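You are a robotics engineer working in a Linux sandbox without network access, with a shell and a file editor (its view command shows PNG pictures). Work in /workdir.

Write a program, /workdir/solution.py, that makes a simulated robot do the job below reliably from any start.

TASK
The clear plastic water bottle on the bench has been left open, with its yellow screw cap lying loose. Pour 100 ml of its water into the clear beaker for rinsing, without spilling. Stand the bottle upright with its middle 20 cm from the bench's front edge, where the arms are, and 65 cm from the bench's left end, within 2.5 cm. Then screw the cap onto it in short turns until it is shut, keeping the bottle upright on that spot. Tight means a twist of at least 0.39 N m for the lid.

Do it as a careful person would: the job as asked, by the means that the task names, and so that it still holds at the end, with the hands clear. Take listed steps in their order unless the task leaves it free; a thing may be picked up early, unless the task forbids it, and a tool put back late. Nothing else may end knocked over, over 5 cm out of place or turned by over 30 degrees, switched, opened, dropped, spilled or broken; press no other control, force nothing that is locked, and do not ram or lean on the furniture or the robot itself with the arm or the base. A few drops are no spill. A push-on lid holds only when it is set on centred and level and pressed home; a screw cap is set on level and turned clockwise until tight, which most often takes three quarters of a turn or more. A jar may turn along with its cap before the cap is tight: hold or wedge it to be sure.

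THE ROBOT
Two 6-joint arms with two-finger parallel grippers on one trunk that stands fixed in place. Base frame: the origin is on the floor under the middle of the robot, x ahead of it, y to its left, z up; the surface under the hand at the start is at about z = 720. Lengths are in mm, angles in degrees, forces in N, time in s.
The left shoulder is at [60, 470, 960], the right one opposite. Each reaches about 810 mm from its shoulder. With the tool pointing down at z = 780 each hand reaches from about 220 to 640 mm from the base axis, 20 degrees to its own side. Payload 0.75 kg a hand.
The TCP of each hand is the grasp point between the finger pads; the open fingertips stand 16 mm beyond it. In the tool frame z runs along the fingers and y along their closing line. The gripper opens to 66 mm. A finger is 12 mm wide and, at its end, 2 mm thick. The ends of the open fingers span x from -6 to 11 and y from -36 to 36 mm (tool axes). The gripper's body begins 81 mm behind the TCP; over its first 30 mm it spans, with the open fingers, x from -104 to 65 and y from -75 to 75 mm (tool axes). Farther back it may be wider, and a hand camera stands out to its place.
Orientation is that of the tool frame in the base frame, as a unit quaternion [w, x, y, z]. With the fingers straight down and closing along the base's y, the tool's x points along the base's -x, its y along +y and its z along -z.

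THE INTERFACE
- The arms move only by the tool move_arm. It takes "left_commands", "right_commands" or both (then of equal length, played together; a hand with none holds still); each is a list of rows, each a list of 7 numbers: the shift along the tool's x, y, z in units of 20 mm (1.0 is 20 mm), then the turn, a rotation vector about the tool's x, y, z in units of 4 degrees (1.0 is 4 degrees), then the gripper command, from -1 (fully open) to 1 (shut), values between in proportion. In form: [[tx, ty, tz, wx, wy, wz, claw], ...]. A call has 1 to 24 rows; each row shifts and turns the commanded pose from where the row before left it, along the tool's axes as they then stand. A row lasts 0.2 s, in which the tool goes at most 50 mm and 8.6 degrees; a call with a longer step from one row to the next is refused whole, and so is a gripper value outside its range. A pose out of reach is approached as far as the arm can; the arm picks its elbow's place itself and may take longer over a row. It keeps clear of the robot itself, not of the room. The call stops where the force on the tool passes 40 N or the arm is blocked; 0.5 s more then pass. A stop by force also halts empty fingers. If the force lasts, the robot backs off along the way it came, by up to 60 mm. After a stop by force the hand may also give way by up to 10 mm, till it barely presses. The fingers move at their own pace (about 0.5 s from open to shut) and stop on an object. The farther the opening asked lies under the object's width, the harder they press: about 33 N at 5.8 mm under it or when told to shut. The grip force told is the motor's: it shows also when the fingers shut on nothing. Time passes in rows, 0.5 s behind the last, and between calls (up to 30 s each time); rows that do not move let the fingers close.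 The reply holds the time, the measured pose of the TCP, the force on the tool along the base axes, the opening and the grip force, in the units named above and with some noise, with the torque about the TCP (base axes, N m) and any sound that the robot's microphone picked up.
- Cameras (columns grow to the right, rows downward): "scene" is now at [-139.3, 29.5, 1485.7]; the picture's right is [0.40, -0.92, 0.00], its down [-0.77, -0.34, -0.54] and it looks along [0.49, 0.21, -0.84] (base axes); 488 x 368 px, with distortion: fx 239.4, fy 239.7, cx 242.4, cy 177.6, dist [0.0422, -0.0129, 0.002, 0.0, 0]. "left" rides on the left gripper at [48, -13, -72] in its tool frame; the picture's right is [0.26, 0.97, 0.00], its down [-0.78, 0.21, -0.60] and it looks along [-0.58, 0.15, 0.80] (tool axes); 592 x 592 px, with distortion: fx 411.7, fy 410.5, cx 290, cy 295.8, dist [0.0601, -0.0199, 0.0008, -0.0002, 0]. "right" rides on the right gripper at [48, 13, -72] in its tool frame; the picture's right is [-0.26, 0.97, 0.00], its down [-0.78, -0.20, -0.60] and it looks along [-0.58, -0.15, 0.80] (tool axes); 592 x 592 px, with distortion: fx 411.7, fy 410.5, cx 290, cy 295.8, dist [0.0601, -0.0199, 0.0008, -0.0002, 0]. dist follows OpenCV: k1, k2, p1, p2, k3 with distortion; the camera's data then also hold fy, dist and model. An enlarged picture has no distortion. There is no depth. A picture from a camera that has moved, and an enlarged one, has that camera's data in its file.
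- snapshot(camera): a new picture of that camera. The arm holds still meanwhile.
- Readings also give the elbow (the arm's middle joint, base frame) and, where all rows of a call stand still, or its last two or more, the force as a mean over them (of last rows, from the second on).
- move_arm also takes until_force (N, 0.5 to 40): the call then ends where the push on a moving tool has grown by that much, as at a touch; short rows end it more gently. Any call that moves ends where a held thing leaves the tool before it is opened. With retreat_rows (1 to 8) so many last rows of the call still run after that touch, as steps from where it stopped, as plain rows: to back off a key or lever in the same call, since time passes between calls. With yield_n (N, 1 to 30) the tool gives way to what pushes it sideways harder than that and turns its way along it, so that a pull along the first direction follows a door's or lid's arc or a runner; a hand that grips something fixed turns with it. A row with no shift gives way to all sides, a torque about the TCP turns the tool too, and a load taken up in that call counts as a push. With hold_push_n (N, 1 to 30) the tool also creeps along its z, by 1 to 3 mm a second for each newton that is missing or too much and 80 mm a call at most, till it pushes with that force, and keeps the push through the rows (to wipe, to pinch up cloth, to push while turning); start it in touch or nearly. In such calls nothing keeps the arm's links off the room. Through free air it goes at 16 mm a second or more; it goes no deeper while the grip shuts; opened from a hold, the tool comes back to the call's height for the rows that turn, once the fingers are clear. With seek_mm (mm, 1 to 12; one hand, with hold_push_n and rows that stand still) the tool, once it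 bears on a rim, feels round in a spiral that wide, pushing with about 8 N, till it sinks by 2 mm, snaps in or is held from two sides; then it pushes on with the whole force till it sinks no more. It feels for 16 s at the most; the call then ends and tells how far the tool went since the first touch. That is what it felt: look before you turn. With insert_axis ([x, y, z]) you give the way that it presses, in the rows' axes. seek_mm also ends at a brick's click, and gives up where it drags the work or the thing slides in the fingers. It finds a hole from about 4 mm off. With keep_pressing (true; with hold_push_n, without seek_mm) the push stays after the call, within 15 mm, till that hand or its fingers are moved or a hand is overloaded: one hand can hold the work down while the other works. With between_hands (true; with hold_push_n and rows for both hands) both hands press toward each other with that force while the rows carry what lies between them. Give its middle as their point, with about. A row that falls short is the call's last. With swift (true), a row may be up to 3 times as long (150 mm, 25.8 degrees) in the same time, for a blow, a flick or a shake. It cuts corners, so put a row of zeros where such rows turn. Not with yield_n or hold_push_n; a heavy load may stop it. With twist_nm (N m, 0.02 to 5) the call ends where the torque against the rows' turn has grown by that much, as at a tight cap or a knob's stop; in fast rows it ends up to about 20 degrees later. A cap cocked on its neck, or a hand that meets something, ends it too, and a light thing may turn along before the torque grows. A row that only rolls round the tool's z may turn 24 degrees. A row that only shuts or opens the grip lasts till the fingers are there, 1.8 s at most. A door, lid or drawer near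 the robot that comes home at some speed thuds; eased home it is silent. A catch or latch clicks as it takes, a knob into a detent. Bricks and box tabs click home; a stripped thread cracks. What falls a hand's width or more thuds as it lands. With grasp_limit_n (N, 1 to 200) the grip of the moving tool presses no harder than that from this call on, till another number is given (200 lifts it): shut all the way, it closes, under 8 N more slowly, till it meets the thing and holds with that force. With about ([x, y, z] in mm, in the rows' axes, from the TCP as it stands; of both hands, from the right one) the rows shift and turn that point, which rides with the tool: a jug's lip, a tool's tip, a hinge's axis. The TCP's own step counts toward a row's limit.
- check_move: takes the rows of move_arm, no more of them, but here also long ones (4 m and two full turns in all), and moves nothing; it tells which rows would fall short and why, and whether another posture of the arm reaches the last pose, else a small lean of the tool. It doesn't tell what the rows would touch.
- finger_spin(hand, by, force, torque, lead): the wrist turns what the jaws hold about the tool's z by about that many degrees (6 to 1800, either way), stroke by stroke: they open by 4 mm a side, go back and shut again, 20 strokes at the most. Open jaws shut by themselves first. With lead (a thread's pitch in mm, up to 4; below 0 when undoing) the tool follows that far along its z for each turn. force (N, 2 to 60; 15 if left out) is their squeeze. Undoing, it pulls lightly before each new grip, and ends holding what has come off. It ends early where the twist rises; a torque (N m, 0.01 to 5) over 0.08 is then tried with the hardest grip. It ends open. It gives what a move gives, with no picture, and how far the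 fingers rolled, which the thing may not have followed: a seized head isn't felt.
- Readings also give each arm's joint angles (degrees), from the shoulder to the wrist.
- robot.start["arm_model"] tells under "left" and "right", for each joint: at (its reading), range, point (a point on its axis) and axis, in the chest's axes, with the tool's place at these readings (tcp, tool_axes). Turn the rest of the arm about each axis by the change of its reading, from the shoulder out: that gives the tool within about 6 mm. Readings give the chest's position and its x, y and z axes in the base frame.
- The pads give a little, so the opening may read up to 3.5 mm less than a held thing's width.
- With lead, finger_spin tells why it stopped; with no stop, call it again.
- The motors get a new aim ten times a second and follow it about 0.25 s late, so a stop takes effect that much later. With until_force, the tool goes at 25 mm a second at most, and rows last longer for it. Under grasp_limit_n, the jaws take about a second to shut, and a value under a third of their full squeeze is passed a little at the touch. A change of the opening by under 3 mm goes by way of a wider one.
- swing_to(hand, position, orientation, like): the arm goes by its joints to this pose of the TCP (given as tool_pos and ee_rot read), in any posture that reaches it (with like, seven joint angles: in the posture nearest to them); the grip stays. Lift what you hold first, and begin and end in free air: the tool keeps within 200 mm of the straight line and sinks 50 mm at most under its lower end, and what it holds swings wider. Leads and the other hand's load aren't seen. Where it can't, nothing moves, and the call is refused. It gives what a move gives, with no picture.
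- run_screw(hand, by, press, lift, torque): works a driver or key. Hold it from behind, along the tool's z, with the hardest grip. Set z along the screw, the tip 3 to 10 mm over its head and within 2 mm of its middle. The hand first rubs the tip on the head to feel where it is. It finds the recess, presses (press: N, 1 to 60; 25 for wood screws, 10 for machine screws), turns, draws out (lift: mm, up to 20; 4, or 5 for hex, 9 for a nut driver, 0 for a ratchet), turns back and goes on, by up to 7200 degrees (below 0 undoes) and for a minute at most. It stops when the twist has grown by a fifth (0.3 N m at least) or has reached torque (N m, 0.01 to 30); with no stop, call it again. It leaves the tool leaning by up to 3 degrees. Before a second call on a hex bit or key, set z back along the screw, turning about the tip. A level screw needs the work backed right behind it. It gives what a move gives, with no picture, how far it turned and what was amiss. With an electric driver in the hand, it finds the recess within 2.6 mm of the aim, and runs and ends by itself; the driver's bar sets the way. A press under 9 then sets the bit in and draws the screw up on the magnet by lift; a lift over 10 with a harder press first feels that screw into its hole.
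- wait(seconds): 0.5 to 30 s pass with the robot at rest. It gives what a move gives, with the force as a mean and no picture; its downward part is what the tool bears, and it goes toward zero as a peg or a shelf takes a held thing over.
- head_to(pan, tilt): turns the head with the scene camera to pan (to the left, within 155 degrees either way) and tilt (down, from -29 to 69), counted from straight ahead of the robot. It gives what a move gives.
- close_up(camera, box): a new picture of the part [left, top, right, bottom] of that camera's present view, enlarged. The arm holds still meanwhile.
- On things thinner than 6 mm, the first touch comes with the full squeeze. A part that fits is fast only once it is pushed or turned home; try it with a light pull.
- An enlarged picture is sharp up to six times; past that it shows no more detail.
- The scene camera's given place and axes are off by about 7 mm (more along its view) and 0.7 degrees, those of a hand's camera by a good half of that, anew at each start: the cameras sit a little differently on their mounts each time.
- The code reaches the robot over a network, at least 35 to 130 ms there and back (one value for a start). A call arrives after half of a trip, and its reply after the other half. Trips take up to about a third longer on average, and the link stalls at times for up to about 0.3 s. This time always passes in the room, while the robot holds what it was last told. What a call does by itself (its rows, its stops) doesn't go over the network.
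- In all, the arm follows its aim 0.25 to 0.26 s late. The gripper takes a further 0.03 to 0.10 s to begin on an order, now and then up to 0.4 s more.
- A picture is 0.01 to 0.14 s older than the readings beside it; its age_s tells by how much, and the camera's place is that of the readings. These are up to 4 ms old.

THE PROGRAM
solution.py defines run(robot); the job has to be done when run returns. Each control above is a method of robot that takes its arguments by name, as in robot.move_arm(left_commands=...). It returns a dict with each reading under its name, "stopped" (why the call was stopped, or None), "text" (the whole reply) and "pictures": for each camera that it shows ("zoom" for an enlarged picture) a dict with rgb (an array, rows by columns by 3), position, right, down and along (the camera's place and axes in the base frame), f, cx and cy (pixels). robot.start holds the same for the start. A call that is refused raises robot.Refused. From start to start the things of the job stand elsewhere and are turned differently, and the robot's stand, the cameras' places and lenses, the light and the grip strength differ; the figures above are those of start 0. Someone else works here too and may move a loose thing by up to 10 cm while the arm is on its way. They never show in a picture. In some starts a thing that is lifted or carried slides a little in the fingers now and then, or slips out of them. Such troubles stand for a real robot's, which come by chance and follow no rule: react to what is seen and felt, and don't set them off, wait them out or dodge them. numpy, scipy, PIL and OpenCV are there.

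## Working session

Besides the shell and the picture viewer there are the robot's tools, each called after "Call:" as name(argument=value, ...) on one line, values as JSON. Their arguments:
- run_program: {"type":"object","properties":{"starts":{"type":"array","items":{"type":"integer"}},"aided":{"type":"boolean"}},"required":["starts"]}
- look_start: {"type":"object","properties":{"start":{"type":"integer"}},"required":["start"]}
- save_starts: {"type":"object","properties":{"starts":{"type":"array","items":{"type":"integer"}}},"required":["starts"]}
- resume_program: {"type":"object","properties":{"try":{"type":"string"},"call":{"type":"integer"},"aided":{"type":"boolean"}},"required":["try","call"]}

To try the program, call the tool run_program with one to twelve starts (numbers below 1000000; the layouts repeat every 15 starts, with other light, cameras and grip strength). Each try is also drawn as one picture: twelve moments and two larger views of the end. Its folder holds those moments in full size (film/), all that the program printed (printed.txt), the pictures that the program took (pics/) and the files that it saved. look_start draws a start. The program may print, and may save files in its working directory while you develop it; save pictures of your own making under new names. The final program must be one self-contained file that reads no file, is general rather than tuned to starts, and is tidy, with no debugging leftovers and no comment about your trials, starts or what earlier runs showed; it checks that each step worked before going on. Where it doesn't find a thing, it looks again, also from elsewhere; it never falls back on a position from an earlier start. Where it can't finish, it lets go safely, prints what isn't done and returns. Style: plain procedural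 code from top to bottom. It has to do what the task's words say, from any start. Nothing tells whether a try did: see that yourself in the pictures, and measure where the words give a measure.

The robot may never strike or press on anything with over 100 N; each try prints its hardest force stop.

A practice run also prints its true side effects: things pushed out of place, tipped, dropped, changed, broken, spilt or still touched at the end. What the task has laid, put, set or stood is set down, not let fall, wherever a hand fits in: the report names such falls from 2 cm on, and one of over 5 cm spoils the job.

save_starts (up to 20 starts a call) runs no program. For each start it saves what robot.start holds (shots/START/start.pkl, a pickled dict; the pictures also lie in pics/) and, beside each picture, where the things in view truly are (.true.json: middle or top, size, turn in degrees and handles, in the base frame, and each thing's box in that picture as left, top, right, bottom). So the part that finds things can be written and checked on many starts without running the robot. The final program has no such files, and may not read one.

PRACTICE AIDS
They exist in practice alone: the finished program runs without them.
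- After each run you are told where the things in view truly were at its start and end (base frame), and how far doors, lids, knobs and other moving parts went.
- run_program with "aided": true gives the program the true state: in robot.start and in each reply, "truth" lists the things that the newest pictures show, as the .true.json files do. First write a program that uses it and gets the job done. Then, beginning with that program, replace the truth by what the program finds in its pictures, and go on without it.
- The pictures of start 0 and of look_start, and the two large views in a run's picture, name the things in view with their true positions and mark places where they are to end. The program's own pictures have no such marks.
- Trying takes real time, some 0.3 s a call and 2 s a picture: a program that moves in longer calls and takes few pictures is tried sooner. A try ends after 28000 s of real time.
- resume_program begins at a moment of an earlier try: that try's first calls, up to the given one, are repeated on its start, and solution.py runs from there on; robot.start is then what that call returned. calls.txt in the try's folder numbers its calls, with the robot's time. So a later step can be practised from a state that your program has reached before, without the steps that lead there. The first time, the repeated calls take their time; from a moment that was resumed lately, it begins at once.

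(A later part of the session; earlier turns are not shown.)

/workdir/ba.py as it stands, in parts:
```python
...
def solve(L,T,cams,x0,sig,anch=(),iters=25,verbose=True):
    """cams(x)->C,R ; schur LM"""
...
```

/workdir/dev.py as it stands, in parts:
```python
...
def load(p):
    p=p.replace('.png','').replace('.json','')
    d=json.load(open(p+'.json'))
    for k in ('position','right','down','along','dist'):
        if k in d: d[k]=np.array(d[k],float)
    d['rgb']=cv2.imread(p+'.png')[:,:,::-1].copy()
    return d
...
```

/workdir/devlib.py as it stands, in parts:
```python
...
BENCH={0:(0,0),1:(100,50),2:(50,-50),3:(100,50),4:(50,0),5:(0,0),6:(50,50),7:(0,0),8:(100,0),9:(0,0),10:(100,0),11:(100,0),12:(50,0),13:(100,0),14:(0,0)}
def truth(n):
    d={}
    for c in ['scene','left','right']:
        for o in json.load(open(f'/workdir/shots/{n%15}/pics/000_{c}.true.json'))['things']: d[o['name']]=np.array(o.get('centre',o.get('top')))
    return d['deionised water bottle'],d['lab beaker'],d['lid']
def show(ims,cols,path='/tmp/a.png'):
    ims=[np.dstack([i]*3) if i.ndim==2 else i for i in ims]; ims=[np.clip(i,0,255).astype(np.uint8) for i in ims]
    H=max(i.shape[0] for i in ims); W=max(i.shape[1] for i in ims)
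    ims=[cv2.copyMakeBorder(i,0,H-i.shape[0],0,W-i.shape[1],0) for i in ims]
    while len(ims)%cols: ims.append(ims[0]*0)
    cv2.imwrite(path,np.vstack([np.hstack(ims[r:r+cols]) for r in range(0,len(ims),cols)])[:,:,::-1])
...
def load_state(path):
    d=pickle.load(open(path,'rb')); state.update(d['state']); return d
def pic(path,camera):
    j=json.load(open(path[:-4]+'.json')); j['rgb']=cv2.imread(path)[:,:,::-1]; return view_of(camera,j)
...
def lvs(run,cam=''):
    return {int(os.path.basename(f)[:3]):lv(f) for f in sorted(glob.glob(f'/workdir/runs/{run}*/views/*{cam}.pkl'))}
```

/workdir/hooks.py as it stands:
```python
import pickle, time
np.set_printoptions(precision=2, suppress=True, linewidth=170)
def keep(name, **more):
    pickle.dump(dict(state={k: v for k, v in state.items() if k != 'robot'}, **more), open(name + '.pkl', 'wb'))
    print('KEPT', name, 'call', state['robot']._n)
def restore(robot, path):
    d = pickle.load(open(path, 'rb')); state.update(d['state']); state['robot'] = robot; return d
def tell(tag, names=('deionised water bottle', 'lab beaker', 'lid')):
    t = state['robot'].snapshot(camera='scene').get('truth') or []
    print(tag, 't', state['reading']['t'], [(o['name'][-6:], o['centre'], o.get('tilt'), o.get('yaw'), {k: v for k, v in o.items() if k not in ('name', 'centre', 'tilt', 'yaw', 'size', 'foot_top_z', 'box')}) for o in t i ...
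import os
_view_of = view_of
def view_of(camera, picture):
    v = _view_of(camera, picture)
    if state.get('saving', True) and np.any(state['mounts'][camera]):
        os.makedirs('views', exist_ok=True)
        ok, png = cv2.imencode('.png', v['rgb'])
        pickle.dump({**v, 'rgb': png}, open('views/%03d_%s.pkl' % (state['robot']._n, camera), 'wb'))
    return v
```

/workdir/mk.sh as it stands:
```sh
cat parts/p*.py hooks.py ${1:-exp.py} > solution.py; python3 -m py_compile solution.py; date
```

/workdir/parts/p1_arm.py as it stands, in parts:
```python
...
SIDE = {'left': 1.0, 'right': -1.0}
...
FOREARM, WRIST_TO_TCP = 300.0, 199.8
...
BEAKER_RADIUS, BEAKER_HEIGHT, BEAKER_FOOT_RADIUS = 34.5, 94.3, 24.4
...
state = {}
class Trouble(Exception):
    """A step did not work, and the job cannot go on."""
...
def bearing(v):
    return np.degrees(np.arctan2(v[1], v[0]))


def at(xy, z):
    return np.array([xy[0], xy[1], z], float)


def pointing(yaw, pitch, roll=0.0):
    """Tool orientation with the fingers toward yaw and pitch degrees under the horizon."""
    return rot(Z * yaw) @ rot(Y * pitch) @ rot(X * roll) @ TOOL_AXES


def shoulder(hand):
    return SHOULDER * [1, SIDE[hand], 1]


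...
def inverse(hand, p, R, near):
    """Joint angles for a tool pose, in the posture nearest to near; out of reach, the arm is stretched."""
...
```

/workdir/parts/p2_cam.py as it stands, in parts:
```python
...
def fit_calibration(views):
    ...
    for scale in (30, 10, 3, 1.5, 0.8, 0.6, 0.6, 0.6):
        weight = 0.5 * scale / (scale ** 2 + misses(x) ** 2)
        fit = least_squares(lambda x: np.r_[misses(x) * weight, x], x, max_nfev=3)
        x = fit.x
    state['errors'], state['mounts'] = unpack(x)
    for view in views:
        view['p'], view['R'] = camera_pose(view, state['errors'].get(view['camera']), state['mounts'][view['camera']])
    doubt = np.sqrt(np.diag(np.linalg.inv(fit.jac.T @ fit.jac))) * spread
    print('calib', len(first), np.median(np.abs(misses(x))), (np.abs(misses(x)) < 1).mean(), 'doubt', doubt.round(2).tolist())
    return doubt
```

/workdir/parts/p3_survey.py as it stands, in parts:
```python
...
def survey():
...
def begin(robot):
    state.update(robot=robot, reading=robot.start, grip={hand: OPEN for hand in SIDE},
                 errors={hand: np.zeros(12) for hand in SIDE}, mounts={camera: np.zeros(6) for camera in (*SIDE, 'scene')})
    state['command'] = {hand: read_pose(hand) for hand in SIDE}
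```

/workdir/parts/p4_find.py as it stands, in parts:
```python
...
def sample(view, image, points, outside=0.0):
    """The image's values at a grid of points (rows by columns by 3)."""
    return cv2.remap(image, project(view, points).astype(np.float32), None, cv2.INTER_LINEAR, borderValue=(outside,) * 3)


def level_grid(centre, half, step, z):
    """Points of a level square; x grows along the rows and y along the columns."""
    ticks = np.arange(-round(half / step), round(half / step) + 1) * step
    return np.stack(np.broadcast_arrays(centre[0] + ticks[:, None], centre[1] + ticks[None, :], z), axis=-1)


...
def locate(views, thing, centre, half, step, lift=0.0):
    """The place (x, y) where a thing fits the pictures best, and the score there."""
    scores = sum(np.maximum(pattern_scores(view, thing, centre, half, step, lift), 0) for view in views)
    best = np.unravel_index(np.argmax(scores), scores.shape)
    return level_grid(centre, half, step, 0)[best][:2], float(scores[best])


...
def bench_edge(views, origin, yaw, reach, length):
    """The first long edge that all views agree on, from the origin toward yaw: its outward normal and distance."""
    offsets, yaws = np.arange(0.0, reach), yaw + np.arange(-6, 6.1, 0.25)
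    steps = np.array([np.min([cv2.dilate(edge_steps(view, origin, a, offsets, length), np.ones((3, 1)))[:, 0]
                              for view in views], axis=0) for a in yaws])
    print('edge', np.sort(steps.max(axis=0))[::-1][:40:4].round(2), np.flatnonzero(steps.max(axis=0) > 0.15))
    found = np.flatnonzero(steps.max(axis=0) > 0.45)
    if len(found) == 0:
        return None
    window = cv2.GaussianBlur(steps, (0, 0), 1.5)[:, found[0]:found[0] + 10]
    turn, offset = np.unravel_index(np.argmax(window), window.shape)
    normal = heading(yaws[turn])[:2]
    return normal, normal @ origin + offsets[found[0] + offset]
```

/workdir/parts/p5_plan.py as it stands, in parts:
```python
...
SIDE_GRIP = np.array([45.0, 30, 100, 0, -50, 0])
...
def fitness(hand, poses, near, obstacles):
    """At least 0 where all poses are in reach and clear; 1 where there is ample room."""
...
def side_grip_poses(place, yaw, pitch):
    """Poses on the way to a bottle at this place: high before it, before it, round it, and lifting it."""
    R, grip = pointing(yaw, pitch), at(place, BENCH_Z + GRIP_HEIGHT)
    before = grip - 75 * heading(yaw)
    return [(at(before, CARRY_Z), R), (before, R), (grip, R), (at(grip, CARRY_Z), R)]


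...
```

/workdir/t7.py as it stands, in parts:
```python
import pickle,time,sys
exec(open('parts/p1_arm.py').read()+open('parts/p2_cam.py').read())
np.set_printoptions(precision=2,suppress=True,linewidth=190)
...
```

View /tmp/a.png

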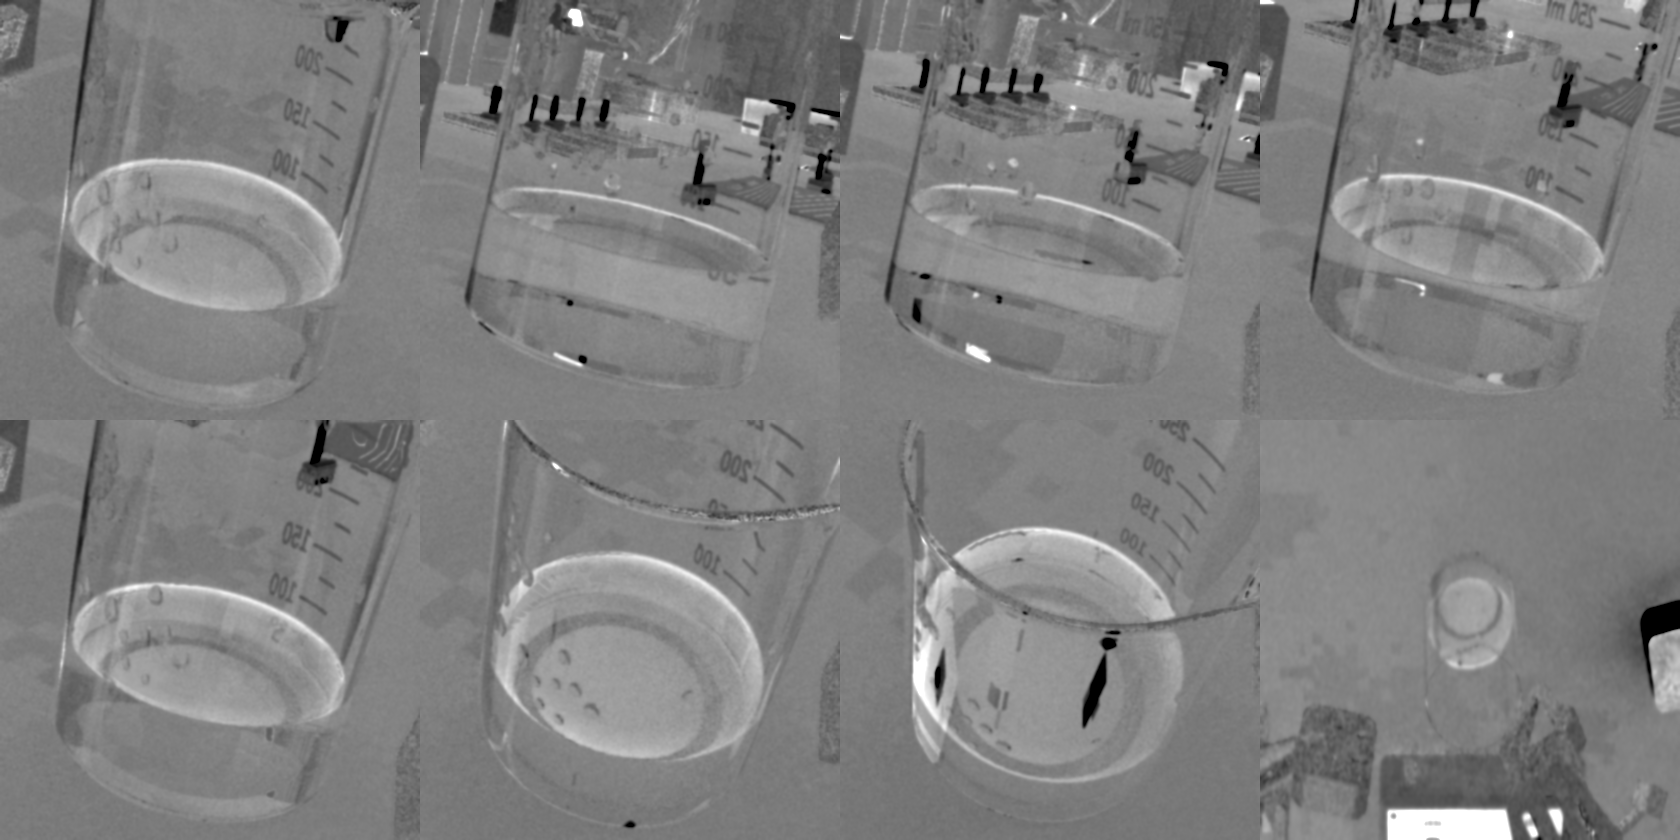

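```bash
cd /workdir && cat > t10.py <<'EOF'
from devlib import *
V=lvs('009'); z=[v for v in V.values() if v['K'][0,0]>500]
def tint(v,s=.7):
    f=np.log(cv2.GaussianBlur(v['rgb'].astype(np.float32),(0,0),s)+5); return f[...,2]-f[...,0]
c=np.array([444.,43.2])
ims=[]
for v in (z[3],z[4],z[5],z[6],z[7],z[8]):
    a=np.radians(np.arange(-125,-55,.25)); h=np.arange(95,-3,-.125)
    P=np.stack(np.broadcast_arrays(c[0]+34*np.cos(a)[None],c[1]+34*np.sin(a)[None],720+h[:,None]),-1)
    t=sample(v,tint(v),P); t-=np.median(t); ims.append(128+t*900)
    prof=t[:,:].copy()
    from scipy.signal import find_peaks
    d=cv2.GaussianBlur(t,(0,0),6)-cv2.GaussianBlur(t,(0,0),1.5)
    j=np.argmax(cv2.blur(np.clip(d,0,.02),(15,1))[100:560].sum(0)[:150]); 
    for j in (60,80,100):
        pr=d[:,j-6:j+6].mean(1); k=find_peaks(pr,height=.006,distance=30)[0]; print(j,h[k])
    print()
show(ims,6)
EOF
python3 t10.py
```

```text
60 [62.   54.88 47.25 39.75 32.5  27.25 14.   -0.25]
80 [59.75 55.12 47.25 38.38 32.5  27.38]
100 [68.   56.5  36.88 32.25 27.38 14.75]

60 [69.12 61.75 54.38 46.88 39.5  32.12 26.88 22.5  13.25 -1.  ]
80 [76.62 65.62 61.88 46.88 41.25 32.12 27.   12.    0.38]
100 [65.75 41.38 36.88 26.88 -1.88]

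60 [83.38 77.12 69.5  62.25 55.12 47.25 39.88 32.38 27.12  6.12  0.12]
80 [82.75 77.12 62.25 47.25 32.5  27.12  3.88]
100 [82.12 54.12 49.75 27.    2.62]

60 [75.75 69.12 61.75 54.38 46.88 39.5  32.12 26.38 20.38]
80 [78.38 70.38 61.88 47.   32.25 26.5  22.62]
100 [68.38 63.25 26.5 ]

60 [81.88 77.12 69.62 62.25 54.75 48.62 39.25 31.75 25.38 12.25]
80 [77.25 62.38 51.62 31.88 25.88 22.   12.38]
100 [78.38 49.12 45.38 26.  ]

60 [88.75 77.5  70.   62.62 55.38 47.88 40.5  33.25 23.5  12.62  6.25]
80 [86.   77.62 62.75 47.88 33.25 27.    9.12  0.75]
100 [83.25 27.  ]
```

View /tmp/a.png

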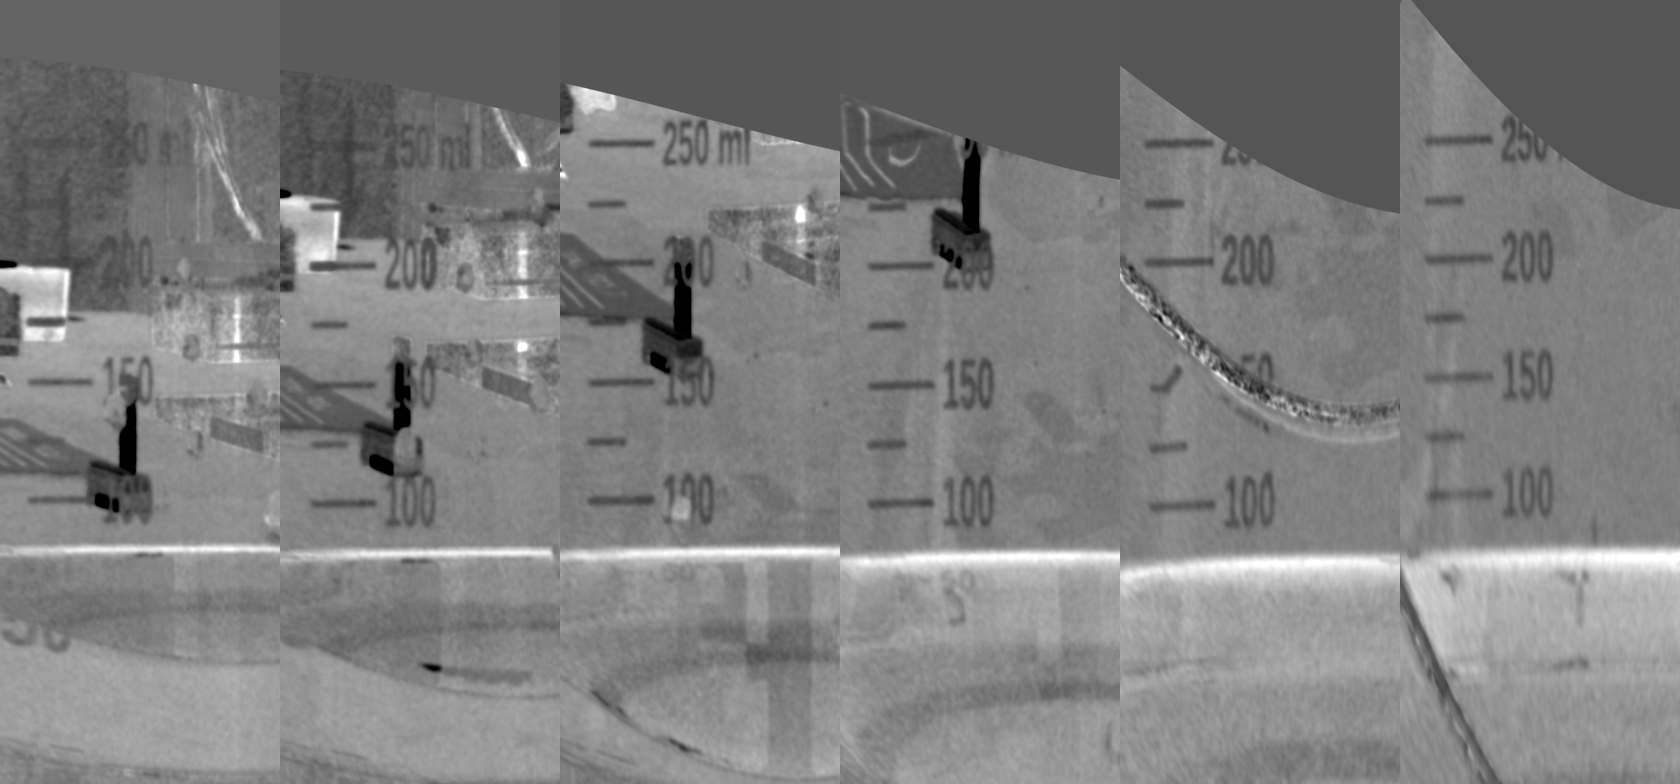

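```bash
cd /workdir
cat > t10.py <<'EOF'
from devlib import *
d=load_state('runs/006_start0/tilted.pkl')
V=lvs('009'); z=[v for v in V.values() if v['K'][0,0]>500]
e=pic('runs/008_start0/pics/153_zoom.png','left'); f=z[2]; print(e['p'],f['p'])
c=np.array([444.,43.2])
def through(v,P,h,n=1.333):
    # surface point through which P (on z=722.3) is seen
    D=P[...,:2]-v['p'][:2]; L=np.linalg.norm(D,axis=-1); H=v['p'][2]-720-h; dpt=h-2.3
    x=L*H/(H+dpt)
    for _ in range(30):
        s=x/np.hypot(x,H)/n; x=L-dpt*s/np.sqrt(1-s*s)
    return np.concatenate([v['p'][:2]+D*(x/L)[...,None],np.full(L.shape+(1,),720+h)],-1)
G=level_grid(c,35,.15,722.3)
g=lambda v:v['rgb'].astype(np.float32).mean(2)
E=sample(e,g(e),G); ims=[E]
hp=lambda a:cv2.GaussianBlur(a,(0,0),2)-cv2.GaussianBlur(a,(0,0),15)
r=np.linalg.norm(G[...,:2]-c,axis=-1); ang=np.degrees(np.arctan2(*(G[...,:2]-c)[...,::-1].transpose(2,0,1)))
m=(r>19)&(r<30)&(ang>-130)&(ang<-70)
for h in np.arange(23,28.1,.25):
    F=sample(f,g(f),through(f,G,h)); print(h,np.corrcoef(hp(E)[m],hp(F)[m])[0,1].round(3),end='; ')
    if h in (24,25,26): ims.append(F)
show([(i-60)*2+m*15 for i in ims],4)
EOF
python3 t10.py
```

```text
[350.96 220.93 864.19] [350.93 220.94 863.38]
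23.0 0.189; 23.25 0.269; 23.5 0.352; 23.75 0.439; 24.0 0.528; 24.25 0.618; 24.5 0.703; 24.75 0.778; 25.0 0.835; 25.25 0.868; 25.5 0.872; 25.75 0.845; 26.0 0.788; 26.25 0.706; 26.5 0.606; 26.75 0.498; 27.0 0.387; 27.25 0.279; 27.5 0.176; 27.75 0.079; 28.0 -0.009; 
```

View /tmp/a.png

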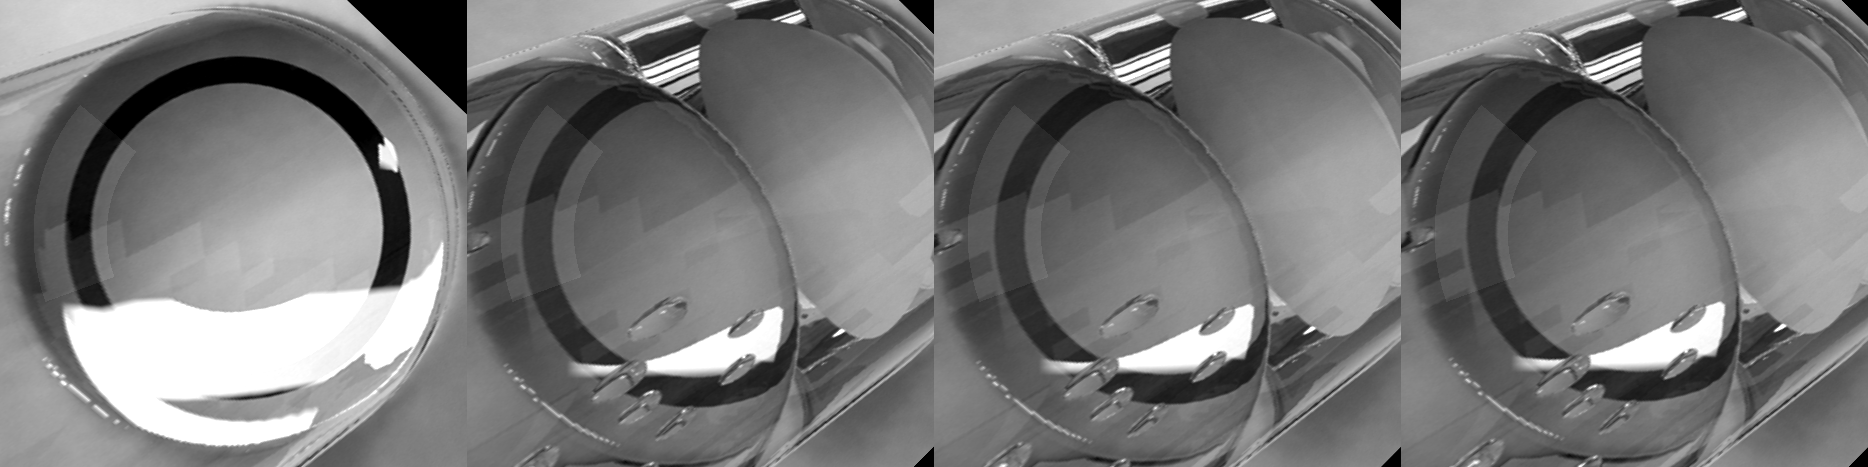

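```bash
cd /workdir
cat > t11.py <<'EOF'
from devlib import *
state['errors']={h:np.zeros(12) for h in SIDE}
def reach(h,p,R): return np.linalg.norm(p-WRIST_TO_TCP*R[:,2]-shoulder(h))
for g in sorted(set(BENCH.values())):
    goal=np.array([350,10.])+g; yaw0=bearing(goal-shoulder('left')[:2]); print('goal',goal,yaw0.round())
    for lean in (0,10,15,20,25):
        out=[]
        for ph in (-30,0,30):
            R=pointing(yaw0+ph,90-lean); p=at(goal,950)-10*R[:,2]
            q=inverse('left',p,R,np.array([40,30,50,0,90,0.])); out.append('%4d %s'%(reach('left',p,R),q.round().astype(int)))
        print('  ',lean,*out)
for n in range(15):
    b,k,l=truth(n); goal=np.array([350,10.])+BENCH[n]; ob=[(k[:2],BEAKER_RADIUS+5,BEAKER_HEIGHT)]
    s=''
    for place in (b[:2],goal):
        for pitch in (0,10,20,30):
            f=[(fitness('right',side_grip_poses(place,y,pitch),SIDE_GRIP,ob),y) for y in range(-10,121,5)]
            ok=[y for v,y in f if v>0.3]; s+=' %4.1f %-9s'%(max(f)[0],'%d..%d'%(ok[0],ok[-1]) if ok else '-')
        s+=' |'
    print(n,b[:2],k[:2],s)
EOF
python3 t11.py
```

```text
goal [350.  10.] -58.0
   0  579 [ 58  42  45   0  93 -30]  579 [58 42 45  0 93  0]  579 [58 42 45  0 93 30]
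   10  548 [ 56  33  61   5  77 -33]  544 [58 32 63  0 75  0]  548 [60 33 61 -5 77 33]
   15  533 [ 55  30  68   9  70 -35]  526 [58 28 71  0 66  0]  533 [61 30 68 -9 70 35]
   20  517 [ 54  27  74  12  63 -38]  507 [58 24 77  0 58  0]  517 [ 62  27  74 -12  63  38]
   25  502 [ 52  24  79  17  57 -42]  489 [58 21 83  0 50  0]  502 [ 63  24  79 -17  57  42]
goal [400. -40.] -56.0
   0  644 [ 56  61  11   0 108 -30]  644 [ 56  61  11   0 108   0]  644 [ 56  61  11   0 108  30]
   10  614 [ 55  60  11   5 100 -30]  609 [56 60 11  0 99  0]  614 [ 58  60  11  -5 100  30]
   15  598 [ 54  51  29   8  87 -32]  590 [56 47 37  0 81  0]  598 [59 51 29 -8 87 32]
   20  582 [ 53  44  43  11  76 -35]  572 [56 41 49  0 70  0]  582 [ 60  44  43 -11  76  35]
   25  567 [ 52  40  52  15  68 -38]  554 [56 36 59  0 60  0]  567 [ 61  40  52 -15  68  38]
goal [400.  10.] -54.0
   0  605 [ 54  60  11   0 109 -30]  605 [ 54  60  11   0 109   0]  605 [ 54  60  11   0 109  30]
   10  575 [ 52  41  48   5  83 -32]  570 [54 39 51  0 80  0]  575 [55 41 48 -5 83 32]
   15  559 [ 51  36  56   8  75 -34]  552 [54 34 60  0 71  0]  559 [56 36 56 -8 75 34]
   20  544 [ 50  33  63  12  67 -37]  534 [54 30 68  0 62  0]  544 [ 58  33  63 -12  67  37]
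   25  528 [ 48  30  70  16  61 -41]  515 [54 27 75  0 53  0]  528 [ 59  30  70 -16  61  41]
goal [400.  60.] -50.0
   0  568 [ 50  38  51   0  90 -30]  568 [50 38 51  0 90  0]  568 [50 38 51  0 90 30]
   10  538 [ 48  30  66   5  75 -33]  533 [50 29 68  0 73  0]  538 [52 30 66 -5 75 33]
   15  523 [ 47  27  72   9  69 -36]  515 [50 26 75  0 65  0]  523 [54 27 72 -9 69 36]
   20  507 [ 46  24  77  13  62 -39]  497 [50 22 81  0 57  0]  507 [ 55  24  77 -13  62  39]
   25  492 [ 45  22  83  17  56 -43]  479 [50 19 87  0 49  0]  492 [ 56  22  83 -17  56  43]
goal [450.  10.] -50.0
   0  635 [ 50  60  11   0 108 -30]  635 [ 50  60  11   0 108   0]  635 [ 50  60  11   0 108  30]
   10  604 [ 48  56  18   5  97 -31]  599 [50 52 27  0 91  0]  604 [52 56 18 -5 97 31]
   15  589 [ 47  46  38   8  83 -33]  581 [50 43 44  0 78  0]  589 [53 46 38 -8 83 33]
   20  573 [ 46  41  49  11  74 -35]  563 [50 38 54  0 68  0]  573 [ 54  41  49 -11  74  35]
   25  558 [ 45  37  57  15  66 -39]  545 [50 34 63  0 58  0]  558 [ 55  37  57 -15  66  39]
goal [450.  60.] -46.0
   0  600 [ 46  51  27   0 101 -30]  600 [ 46  51  27   0 101   0]  600 [ 46  51  27   0 101  30]
   10  569 [ 44  39  51   5  82 -32]  564 [46 37 54  0 79  0]  569 [48 39 51 -5 82 32]
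   15  554 [ 43  35  59   8  74 -34]  546 [46 33 62  0 70  0]  554 [49 35 59 -8 74 34]
   20  538 [ 42  31  66  12  66 -37]  528 [46 29 70  0 61  0]  538 [ 51  31  66 -12  66  37]
   25  523 [ 41  29  72  16  60 -41]  510 [46 26 77  0 53  0]  523 [ 52  29  72 -16  60  41]
0 [360. -56.] [441.  45.]   0.8 70..110    1.0 70..120    1.0 65..120    1.0 70..120   |  0.6 75..110    0.6 75..120    0.6 70..120    0.6 75..120   |
1 [541. -96.] [474. 165.]   0.7 5..70      1.0 -10..85    1.0 -10..90    1.0 -10..95   |  0.3 50..60     0.7 50..85     0.8 15..90     0.8 10..95    |
2 [ 374. -198.] [514.  34.]   0.4 75..90     1.0 70..105    1.0 60..110    1.0 60..120   |  0.9 60..105    1.0 60..115    1.0 50..120    1.0 70..120   |
3 [376. -47.] [562.  54.]   0.8 65..110    1.0 65..120    1.0 60..120    1.0 70..120   |  0.3 50..60     0.7 50..85     0.8 15..90     0.8 10..95    |
4 [559. -48.] [371. 182.]   0.4 25..55     0.7 10..70     0.8 0..80      0.9 -5..85    |  0.7 60..95     1.0 60..105    1.0 50..115    1.0 75..120   |
5 [299.  16.] [496. -21.]   0.8 85..120    1.0 85..120    1.0 85..120    1.0 85..120   |  0.8 75..105    1.0 75..105    1.0 70..105    1.0 75..110   |
6 [469. -29.] [496.  74.]   0.7 40..85     1.0 45..95     1.0 -10..105   1.0 -10..110  |  0.5 60..85     0.5 60..95     0.6 70..105    0.6 75..110   |
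7 [400. -70.] [439.  72.]   0.8 60..110    1.0 60..115    1.0 50..120    1.0 65..120   |  0.8 75..110    1.0 75..120    1.0 70..120    0.9 75..120   |
8 [612. -98.] [477. 108.]   0.3 -          0.6 5..60      0.7 0..70      0.8 -5..75    |  0.6 50..80     1.0 50..95     1.0 0..100     1.0 -5..105   |
9 [ 495. -102.] [472.  99.]   0.9 30..85     1.0 35..100    1.0 -10..105   1.0 -10..110  |  0.8 75..110    1.0 75..120    1.0 70..120    1.0 75..120   |
10 [418.  -8.] [569.   1.]   0.8 55..95     1.0 60..105    1.0 40..115    1.0 -10..120  |  0.6 50..80     1.0 50..95     1.0 0..100     1.0 -5..105   |
11 [360. -58.] [586. -31.]   0.8 70..110    1.0 70..120    1.0 65..120    1.0 70..120   |  0.6 50..80     1.0 50..95     1.0 0..100     1.0 -5..100   |
12 [ 421. -207.] [534. -35.]   0.5 65..90     1.0 55..100    1.0 40..105    1.0 -10..115  |  0.7 60..95     1.0 60..95     1.0 50..95     1.0 75..100   |
13 [516. -88.] [504. 109.]   0.7 0..80      1.0 20..90     1.0 -10..100   1.0 -10..105  |  0.6 50..80     1.0 50..95     1.0 0..100     1.0 -5..105   |
14 [ 374. -192.] [429. 109.]   0.4 75..90     1.0 70..105    1.0 60..110    1.0 60..120   |  0.8 75..110    1.0 75..120    1.0 70..120    1.0 75..120   |
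```

```bash
cd /workdir && cat >> hooks.py <<'EOF'
_call = call
def call(control, **arguments):
    r = _call(control, **arguments)
    with open('log.pkl', 'ab') as f:
        pickle.dump(dict(n=state['robot']._n, control=control, args=arguments, reading={k: v for k, v in r.items() if k not in ('pictures', 'text')}, cmd=dict(state['command'])), f)
    return r
EOF
cat >> parts/p4_find.py <<'EOF'
def find_goal(views):
    """The bottle's spot, from the bench's front edge and left end."""
    front = bench_edge([views[14], views[24]], (330, 0), 180, 230, 300)
    end = bench_edge([views[4]], (400, 480), 90, 350, 240)
    print('edges', front, end)
    if front is None or end is None:
        raise Trouble('the edges of the bench were not found')
    return np.linalg.solve([front[0], end[0]], [front[1] - 200, end[1] - 650])


EOF
cat > exp.py <<'EOF'


def run(robot):
    begin(robot)
    views = survey()
    keep('survey', views=views)
    print(find_goal(views))
    for thing in ('bottle', 'beaker', 'cap'):
        print(thing, locate(views[1:2], thing, (470, 0), 330, 1.5))
EOF
./mk.sh
```

```text
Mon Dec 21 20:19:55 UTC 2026
```

Call:
run_program(starts=[8,2,6])

```text
start 8: the program ran to its end; ended at 70 s after 52 calls; force stops 0; side effects: none; picture: runs/010_start8/film.png
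truly, at the start (base frame, mm): deionised water bottle middle [612.0, -98.0, 826.0], turned 11.0 degrees; lab beaker middle [477.0, 108.0, 767.0], turned 6.0 degrees; bench top top [610.0, -320.0, 720.0], turned -90.0 degrees; lid middle [390.0, 100.0, 726.0], turned -90.0 degrees; sponge middle [570.0, 230.0, 735.0]; connector part middle [624.0, -786.0, 761.0], turned -94.0 degrees; board two forty-two socket contacts middle [648.0, -743.0, 749.0], slid to -0.0 (shut 0.0, open 2.0); circuit board middle [662.0, -744.0, 749.0], turned -94.0 degrees; tweezers middle [582.0, -939.0, 724.0], turned -90.0 degrees; tweezer leaf middle [577.0, -932.0, 724.0], turned to -0.0 degrees (shut 0.0, open 4.0)
truly, at the end (base frame, mm): deionised water bottle middle [612.0, -98.0, 826.0], turned 11.0 degrees; lab beaker middle [477.0, 108.0, 767.0], turned 6.0 degrees; bench top top [610.0, -320.0, 720.0], turned -90.0 degrees; ioniser fan middle [670.0, 549.0, 835.0], turned to -0.0 degrees (shut 0.0, open 360.0); ioniser switch middle [597.0, 550.0, 746.0], turned to -12.0 degrees (shut -12.0, open 12.0)
truly, parts that move: board two forty-two socket contacts slides from 0 (shut) to 2 (open) mm: -0 at the start, -0 to -0 on the way, -0 at the end; tweezer leaf turns from 0 (shut) to 4 (open) degrees: -0 at the start, -0 to -0 on the way, -0 at the end; ioniser fan turns from 0 (shut) to 360 (open) degrees: -0 at the start, -0 to -0 on the way, -0 at the end; ioniser switch turns from -12 (shut) to 12 (open) degrees: -12 at the start, -12 to -12 on the way, -12 at the end; tester socket contacts slides from 0 (shut) to 2 (open) mm: -0 at the start, -0 to -0 on the way, -0 at the end; test button slides from 0 (shut) to 3 (open) mm: -0 at the start, -0 to -0 on the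 way, -0 at the end; tester switch turns from -12 (shut) to 12 (open) degrees: -12 at the start, -12 to -12 on the way, -12 at the end; parts scale tare button slides from 0 (shut) to 2 (open) mm: -0 at the start, -0 to -0 on the way, -0 at the end
calib 5981 0.35636082349043785 0.7450259153987627 doubt [0.29, 0.08, 0.06, 0.01, 0.03, 0.3, 0.16, 0.2, 0.1, 3.44, 2.66, 2.4, 0.29, 0.1, 0.07, 0.02, 0.05, 0.3, 0.16, 0.2, 0.1, 3.45, 2.66, 2.41, 0.03, 0.18, 0.24, 0.27, 0.24, 0.5, 0.04, 0.18, 0.24, 0.33, 0.31, 0.6, 0.21, 0.24, 0.24, 3.6, 3.22, 2.65]
KEPT survey call 53
edge [0.97 0.97 0.76 0.51 0.37 0.33 0.29 0.27 0.25 0.23] [ 60  61  62  63  64  65  66  67  68  69  70  71  72  73  74  75  76  77  78  79  80  81  82  83  84  85  86  87  88  89 177 178 179 180 181 182 183 184 185 186 187 188
 189 190 191 192 193 194 195 196 197 198 199 200 201 202 203 204]
edge [1.   1.   1.   1.   0.62 0.47 0.37 0.33 0.29 0.26] [165 166 167 168 169 170 171 172 173 174 175 176 177 178 179 180 181 182 183 184 185 186 187 188 189 190 191 192 260 261 262 263 264 265 266 267 268 269 270 271 272 273
 274 275 276 277 278 279 280 281 282 283 284 285 286 287]
edges (array([-1.,  0.]), np.float64(-255.99685863784237)) (array([0.01, 1.  ]), np.float64(661.4723372701518))
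[456.03   7.49]
bottle (array([ 617., -102.]), 0.7714940309524536)
beaker (array([485., 105.]), 0.7256955504417419)
cap (array([396.5,  97.5]), 0.9456121325492859)

start 2: the program ran to its end; ended at 75 s after 52 calls; force stops 0; side effects: none; picture: runs/010_start2/film.png
truly, at the start (base frame, mm): deionised water bottle middle [374.0, -198.0, 826.0], turned 66.0 degrees; lab beaker middle [514.0, 34.0, 767.0], turned -152.0 degrees; bench top top [560.0, -370.0, 720.0], turned -90.0 degrees; lid middle [340.0, 50.0, 726.0], turned -90.0 degrees; sponge middle [520.0, 180.0, 735.0]; tester socket contacts middle [648.0, 50.0, 773.0], slid to -0.0 (shut 0.0, open 2.0); tester switch middle [607.0, -50.0, 746.0], turned to -12.0 degrees (shut -12.0, open 12.0); creased connector part middle [559.0, -240.0, 736.0], turned -105.0 degrees; test button middle [650.0, -32.0, 776.0], slid to -0.0 (shut 0.0, open 3.0); lot card middle [540.0, -350.0, 721.0], turned -95.0 degrees; continuity tester middle [670.0, 10.0, 748.0], turned -90.0 degrees
truly, at the end (base frame, mm): deionised water bottle middle [374.0, -198.0, 826.0], turned 66.0 degrees; lab beaker middle [514.0, 34.0, 767.0], turned -152.0 degrees; bench top top [560.0, -370.0, 720.0], turned -90.0 degrees; ioniser fan middle [620.0, 499.0, 835.0], turned to -0.0 degrees (shut 0.0, open 360.0); ioniser switch middle [547.0, 500.0, 746.0], turned to -12.0 degrees (shut -12.0, open 12.0); bench ioniser middle [620.0, 497.0, 812.0], turned -90.0 degrees; connector part middle [554.0, -435.0, 736.0], turned -98.0 degrees; connector part middle [569.0, -505.0, 736.0], turned -70.0 degrees; lot card middle [540.0, -350.0, 721.0], turned -95.0 degrees; board two forty-three socket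 contacts middle [566.0, -612.0, 723.0], slid to -0.0 (shut 0.0, open 2.0); circuit board middle [580.0, -610.0, 723.0], turned -82.0 degrees
truly, parts that move: tester socket contacts slides from 0 (shut) to 2 (open) mm: -0 at the start, -0 to -0 on the way, -0 at the end; tester switch turns from -12 (shut) to 12 (open) degrees: -12 at the start, -12 to -12 on the way, -12 at the end; test button slides from 0 (shut) to 3 (open) mm: -0 at the start, -0 to -0 on the way, -0 at the end; ioniser fan turns from 0 (shut) to 360 (open) degrees: -0 at the start, -0 to -0 on the way, -0 at the end; ioniser switch turns from -12 (shut) to 12 (open) degrees: -12 at the start, -12 to -12 on the way, -12 at the end; board two forty-three socket contacts slides from 0 (shut) to 2 (open) mm: -0 at the start, -0 to -0 on the way, -0 at the end; parts scale tare button slides from 0 (shut) to 2 (open) mm: -0 at the start, -0 to -0 on the way, -0 at the end
calib 4856 0.34436659691719584 0.7778006589785832 doubt [0.29, 0.11, 0.07, 0.02, 0.04, 0.3, 0.16, 0.2, 0.1, 3.43, 2.63, 2.4, 0.29, 0.08, 0.06, 0.01, 0.04, 0.3, 0.16, 0.2, 0.1, 3.43, 2.63, 2.4, 0.03, 0.18, 0.24, 0.3, 0.25, 0.54, 0.03, 0.18, 0.24, 0.3, 0.24, 0.53, 0.2, 0.23, 0.23, 3.27, 2.9, 2.59]
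KEPT survey call 53
edge [0.99 0.97 0.94 0.57 0.41 0.37 0.34 0.31 0.27 0.25] [111 112 113 114 115 116 117 118 119 120 121 122 123 124 125 126 127 128 129 130 131 132 133 134 135 136 137 138 139 140 176 177 178 179 180 181 182 183 184 185 186 187
 188 189 190 191 192 193 194 195 196 197 198 199 200 201 202 203 204 205]
edge [1.   1.   1.   1.   0.58 0.47 0.36 0.32 0.28 0.26] [118 119 120 121 122 123 124 125 126 127 128 129 130 131 132 133 134 135 136 137 138 139 140 141 142 143 144 240 241 242 243 244 245 246 247 248 249 250 251 252 253 254
 255 256 257 258 259 260 261 262 263 264 265 266 267 268]
edges (array([-1.,  0.]), np.float64(-205.99685863784237)) (array([-0.,  1.]), np.float64(608.250107032054))
[405.83 -39.98]
bottle (array([ 378.5, -199.5]), 0.7195079922676086)
beaker (array([519.5,  33. ]), 0.6734470129013062)
cap (array([347. ,  49.5]), 0.9582191705703735)

start 6: the program ran to its end; ended at 71 s after 52 calls; force stops 0; side effects: none; picture: runs/010_start6/film.png
truly, at the start (base frame, mm): deionised water bottle middle [469.0, -29.0, 826.0], turned -178.0 degrees; lab beaker middle [496.0, 74.0, 767.0], turned 146.0 degrees; bench top top [560.0, -270.0, 720.0], turned -90.0 degrees; lid middle [340.0, 150.0, 726.0], turned -90.0 degrees; sponge middle [520.0, 280.0, 735.0]; tester socket contacts middle [648.0, 150.0, 773.0], slid to -0.0 (shut 0.0, open 2.0); tester switch middle [607.0, 50.0, 746.0], turned to -12.0 degrees (shut -12.0, open 12.0); test button middle [650.0, 68.0, 776.0], slid to -0.0 (shut 0.0, open 3.0)
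truly, at the end (base frame, mm): deionised water bottle middle [469.0, -29.0, 826.0], turned -178.0 degrees; lab beaker middle [496.0, 74.0, 767.0], turned 146.0 degrees; bench top top [560.0, -270.0, 720.0], turned -90.0 degrees; ioniser fan middle [620.0, 598.0, 835.0], turned to -0.0 degrees (shut 0.0, open 360.0); ioniser switch middle [547.0, 600.0, 746.0], turned to -12.0 degrees (shut -12.0, open 12.0); board two forty-three socket contacts middle [566.0, -512.0, 723.0], slid to -0.0 (shut 0.0, open 2.0); bench ioniser middle [620.0, 597.0, 812.0], turned -90.0 degrees; connector part middle [569.0, -406.0, 736.0], turned -70.0 degrees; circuit board middle [580.0, -510.0, 723.0], turned -82.0 degrees; connector part middle [554.0, -335.0, 736.0], turned -98.0 degrees; sponge middle [520.0, 280.0, 735.0]
truly, parts that move: tester socket contacts slides from 0 (shut) to 2 (open) mm: -0 at the start, -0 to -0 on the way, -0 at the end; tester switch turns from -12 (shut) to 12 (open) degrees: -12 at the start, -12 to -12 on the way, -12 at the end; test button slides from 0 (shut) to 3 (open) mm: -0 at the start, -0 to -0 on the way, -0 at the end; ioniser fan turns from 0 (shut) to 360 (open) degrees: -0 at the start, -0 to -0 on the way, -0 at the end; ioniser switch turns from -12 (shut) to 12 (open) degrees: -12 at the start, -12 to -12 on the way, -12 at the end; flux remover spray trigger turns from 0 (shut) to 20 (open) degrees: -0 at the start, -0 to -0 on the way, -0 at the end; board two forty-three socket contacts slides from 0 (shut) to 2 (open) mm: -0 at the start, -0 to -0 on the way, -0 at the end; parts scale tare button slides from 0 (shut) to 2 (open) mm: -0 at the start, -0 to -0 on the way, -0 at the end
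calib 5636 0.3543342843375046 0.764194464158978 doubt [0.29, 0.09, 0.05, 0.02, 0.04, 0.3, 0.16, 0.2, 0.1, 3.42, 2.61, 2.39, 0.29, 0.08, 0.06, 0.01, 0.04, 0.3, 0.16, 0.19, 0.1, 3.42, 2.61, 2.39, 0.03, 0.18, 0.24, 0.3, 0.23, 0.29, 0.03, 0.18, 0.24, 0.29, 0.22, 0.53, 0.2, 0.22, 0.23, 3.01, 2.87, 2.49]
KEPT survey call 53
edge [0.96 0.95 0.95 0.87 0.41 0.37 0.33 0.3  0.27 0.24] [  7   8   9  10  11  12  13  14 113 114 115 116 117 118 119 120 121 122 123 124 125 126 127 128 129 130 131 132 133 134 135 136 137 138 139 140 141 178 179 180 181 182
 183 184 185 186 187 188 189 190 191 192 193 194 195 196 197 198 199 200 201 202 203 204 205 206 207 208 209]
edge [1.   1.   1.   1.   0.62 0.45 0.37 0.32 0.29 0.26] [217 218 219 220 221 222 223 224 225 226 227 228 229 230 231 232 233 234 235 236 237 238 239 240 241 242 243 244 292 293 294 295 296 297 298 299 300 301 302 303 304 305
 306 307 308 309 310 311 312 313 314 315 316 317]
edges (array([-1.,  0.]), np.float64(-203.0)) (array([-0.01,  1.  ]), np.float64(705.4911088714526))
[403.    59.01]
bottle (array([471.5, -28.5]), 0.6976619958877563)
beaker (array([498.5,  75. ]), 0.6652419567108154)
cap (array([342.5, 150. ]), 0.9568691849708557)
```

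```bash
cd /workdir && tail -n 3 runs/010_start8/calls.txt; head -n 3 runs/010_start8/calls.txt; grep KEPT runs/006_start0/printed.txt; sed -n 86,92p runs/006_start0/calls.txt; cat > t12.py <<'EOF'
from devlib import *
def logs(run):
    out=[]; f=open(glob.glob(f'/workdir/runs/{run}*/log.pkl')[0],'rb')
    while True:
        try: out.append(pickle.load(f))
        except EOFError: return out
L=logs('010_start8'); print(L[3]['reading'].keys())
EOF
python3 t12.py; sed -n '2,6p' t12.py >> devlib.py
```

```text
50 64.7 s move_arm
51 64.8 s snapshot
52 70.2 s move_arm
1 1.4 s head_to
2 4.2 s move_arm
3 6.0 s move_arm
KEPT survey call 53
KEPT tilted call 89
86 145.9 s move_arm
87 146.8 s move_arm
88 147.6 s move_arm
89 148.4 s move_arm
90 148.6 s close_up
91 153.2 s wait
92 153.4 s snapshot
dict_keys(['stopped', 't', 'left_tool_pos', 'left_ee_rot', 'left_force', 'left_mean force', 'left_wrist_torque', 'left_gripper_width', 'left_gripper_force', 'left_joint angles', 'left_elbow', 'right_tool_pos', 'right_ee_rot', 'right_force', 'right_mean force', 'right_wrist_torque', 'right_gripper_width', 'right_gripper_force', 'right_joint angles', 'right_elbow', "left joints allow a turn about the tool's z of", 'chest position', 'chest axes', 'head pan, tilt'])
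```

```bash
cd /workdir && sed -i "s/print('KEPT', name, 'call', state\['robot'\]._n)/print('KEPT', name, 'call', state['robot']._n - 1)/" hooks.py && python3 - <<'EOF'
import re
s=open('parts/p4_find.py').read()
s=s.replace("""    print('edge', np.sort(steps.max(axis=0))[::-1][:40:4].round(2), np.flatnonzero(steps.max(axis=0) > 0.15))\n""","")
s=s.replace("    print('edges', front, end)\n","")
open('parts/p4_find.py','w').write(s)
s=open('parts/p2_cam.py').read()
s=s.replace(", 'doubt', doubt.round(2).tolist())",", 'doubt', doubt[[3, 4, 15, 16]].round(2))")
open('parts/p2_cam.py','w').write(s)
EOF
cat > t12.py <<'EOF'
from devlib import *
def rp(r,h):
    w,x,y,z=r[h+'_ee_rot']; return np.array(r[h+'_tool_pos']),Rotation.from_quat([x,y,z,w]).as_matrix()
def lagdata(run):
    L=logs(run); out=[]
    for h in SIDE:
        prev=None
        for a,b in zip(L,L[1:]):
            q=np.delete(a['reading'][h+'_joint angles'],2); qr=inverse(h,*rp(a['reading'],h),q); qc=inverse(h,*b['cmd'][h],q)
            if prev is not None and h+'_commands' in a['args'] and b['cmd'][h][0] is not None and not np.allclose(a['cmd'][h][0],b['cmd'][h][0],atol=1e-9): out.append((h,a['n'],qr-prev,qc-qr,qr))
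            prev=qr
    return out
if __name__=='__main__':
  for run in sys.argv[1:]:
    D=lagdata(run); dq=np.array([d[2] for d in D]); lag=np.array([d[3] for d in D]); H=np.array([d[0] for d in D])
    for h in SIDE:
      print(run,h)
      for j in range(6):
        print('  j',j+1,'up',np.sort(lag[(dq[:,j]>2)&(H==h),j]),'down',np.sort(lag[(dq[:,j]<-2)&(H==h),j]))
EOF
python3 t12.py 010_start8 010_start2
```

```text
010_start8 left
  j 1 up [-0.02  0.08  0.08  0.14  0.26  0.38] down [-0.19 -0.11  0.08  0.82  0.93]
  j 2 up [0.3  0.62 0.92 1.14] down [-1.91 -1.67 -1.6  -1.39 -1.37 -0.74]
  j 3 up [-0.15 -0.13 -0.    0.32  0.44  0.82] down [-0.81 -0.78 -0.76 -0.27  0.58]
  j 4 up [0.03 0.13 0.27] down [-0.63 -0.56 -0.51 -0.44 -0.21]
  j 5 up [-0.53  0.25  0.48  0.62] down [-0.67 -0.47 -0.2  -0.1  -0.01  0.08  0.21  0.77]
  j 6 up [0.2  0.35 0.54 0.54 0.97 1.37] down [-0.21 -0.14  0.01  0.01  1.03]
010_start8 right
  j 1 up [-1.06 -0.56 -0.32 -0.3  -0.21 -0.18  0.07] down [-0.36 -0.32 -0.32]
  j 2 up [-1.09 -0.24 -0.09  0.35] down [-2.62 -2.44 -1.77 -0.68]
  j 3 up [-0.43 -0.3  -0.12  0.05  0.07] down [-0.94 -0.44 -0.41 -0.12  0.13]
  j 4 up [0.91 1.18 1.37] down [0.61 0.65 0.7  0.97 1.13]
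  j 5 up [-0.36 -0.28 -0.01  0.02] down [-0.35 -0.29 -0.11 -0.09  0.03  0.04  0.29]
  j 6 up [-0.7  -0.68 -0.17 -0.06 -0.01  0.09] down [-1.33 -0.7  -0.54 -0.45]
010_start2 left
  j 1 up [-0.26  0.3   0.41  0.44  0.46  0.54] down [-0.2  -0.09 -0.06  0.8   1.17]
  j 2 up [0.43 0.54 0.59 0.61] down [-1.71 -1.64 -1.53 -1.27 -1.06 -0.66]
  j 3 up [-0.1  -0.08 -0.01  0.32  0.5   0.58] down [-0.21  0.21  0.37  0.37  0.43]
  j 4 up [-0.05  0.18  0.38] down [-0.73 -0.72 -0.59 -0.52 -0.46]
  j 5 up [-0.53 -0.34 -0.29 -0.15] down [-0.82 -0.33 -0.23 -0.23 -0.06 -0.05 -0.01  0.07]
  j 6 up [-0.07  0.2   0.27  0.58  0.73  1.61] down [-0.24 -0.15 -0.1   0.35  0.65]
010_start2 right
  j 1 up [0.12 0.18 0.22 0.26 0.4  0.44] down [-0.47 -0.29 -0.05  0.37]
  j 2 up [0.2  0.3  0.55 0.59] down [-2.46 -2.44 -1.46 -1.07 -0.73]
  j 3 up [-0.29  0.06  0.16  0.85  1.47] down [-1.38 -0.55 -0.51 -0.02  0.18  0.97]
  j 4 up [0.21 0.44 0.83] down [-0.35 -0.3  -0.24 -0.21 -0.06]
  j 5 up [-0.15 -0.13  0.12  0.83] down [-1.15 -0.77 -0.43 -0.29  0.04  0.07  0.17]
  j 6 up [-0.35 -0.1  -0.    0.31  0.35] down [-0.58 -0.11 -0.05  0.2   0.67]
```

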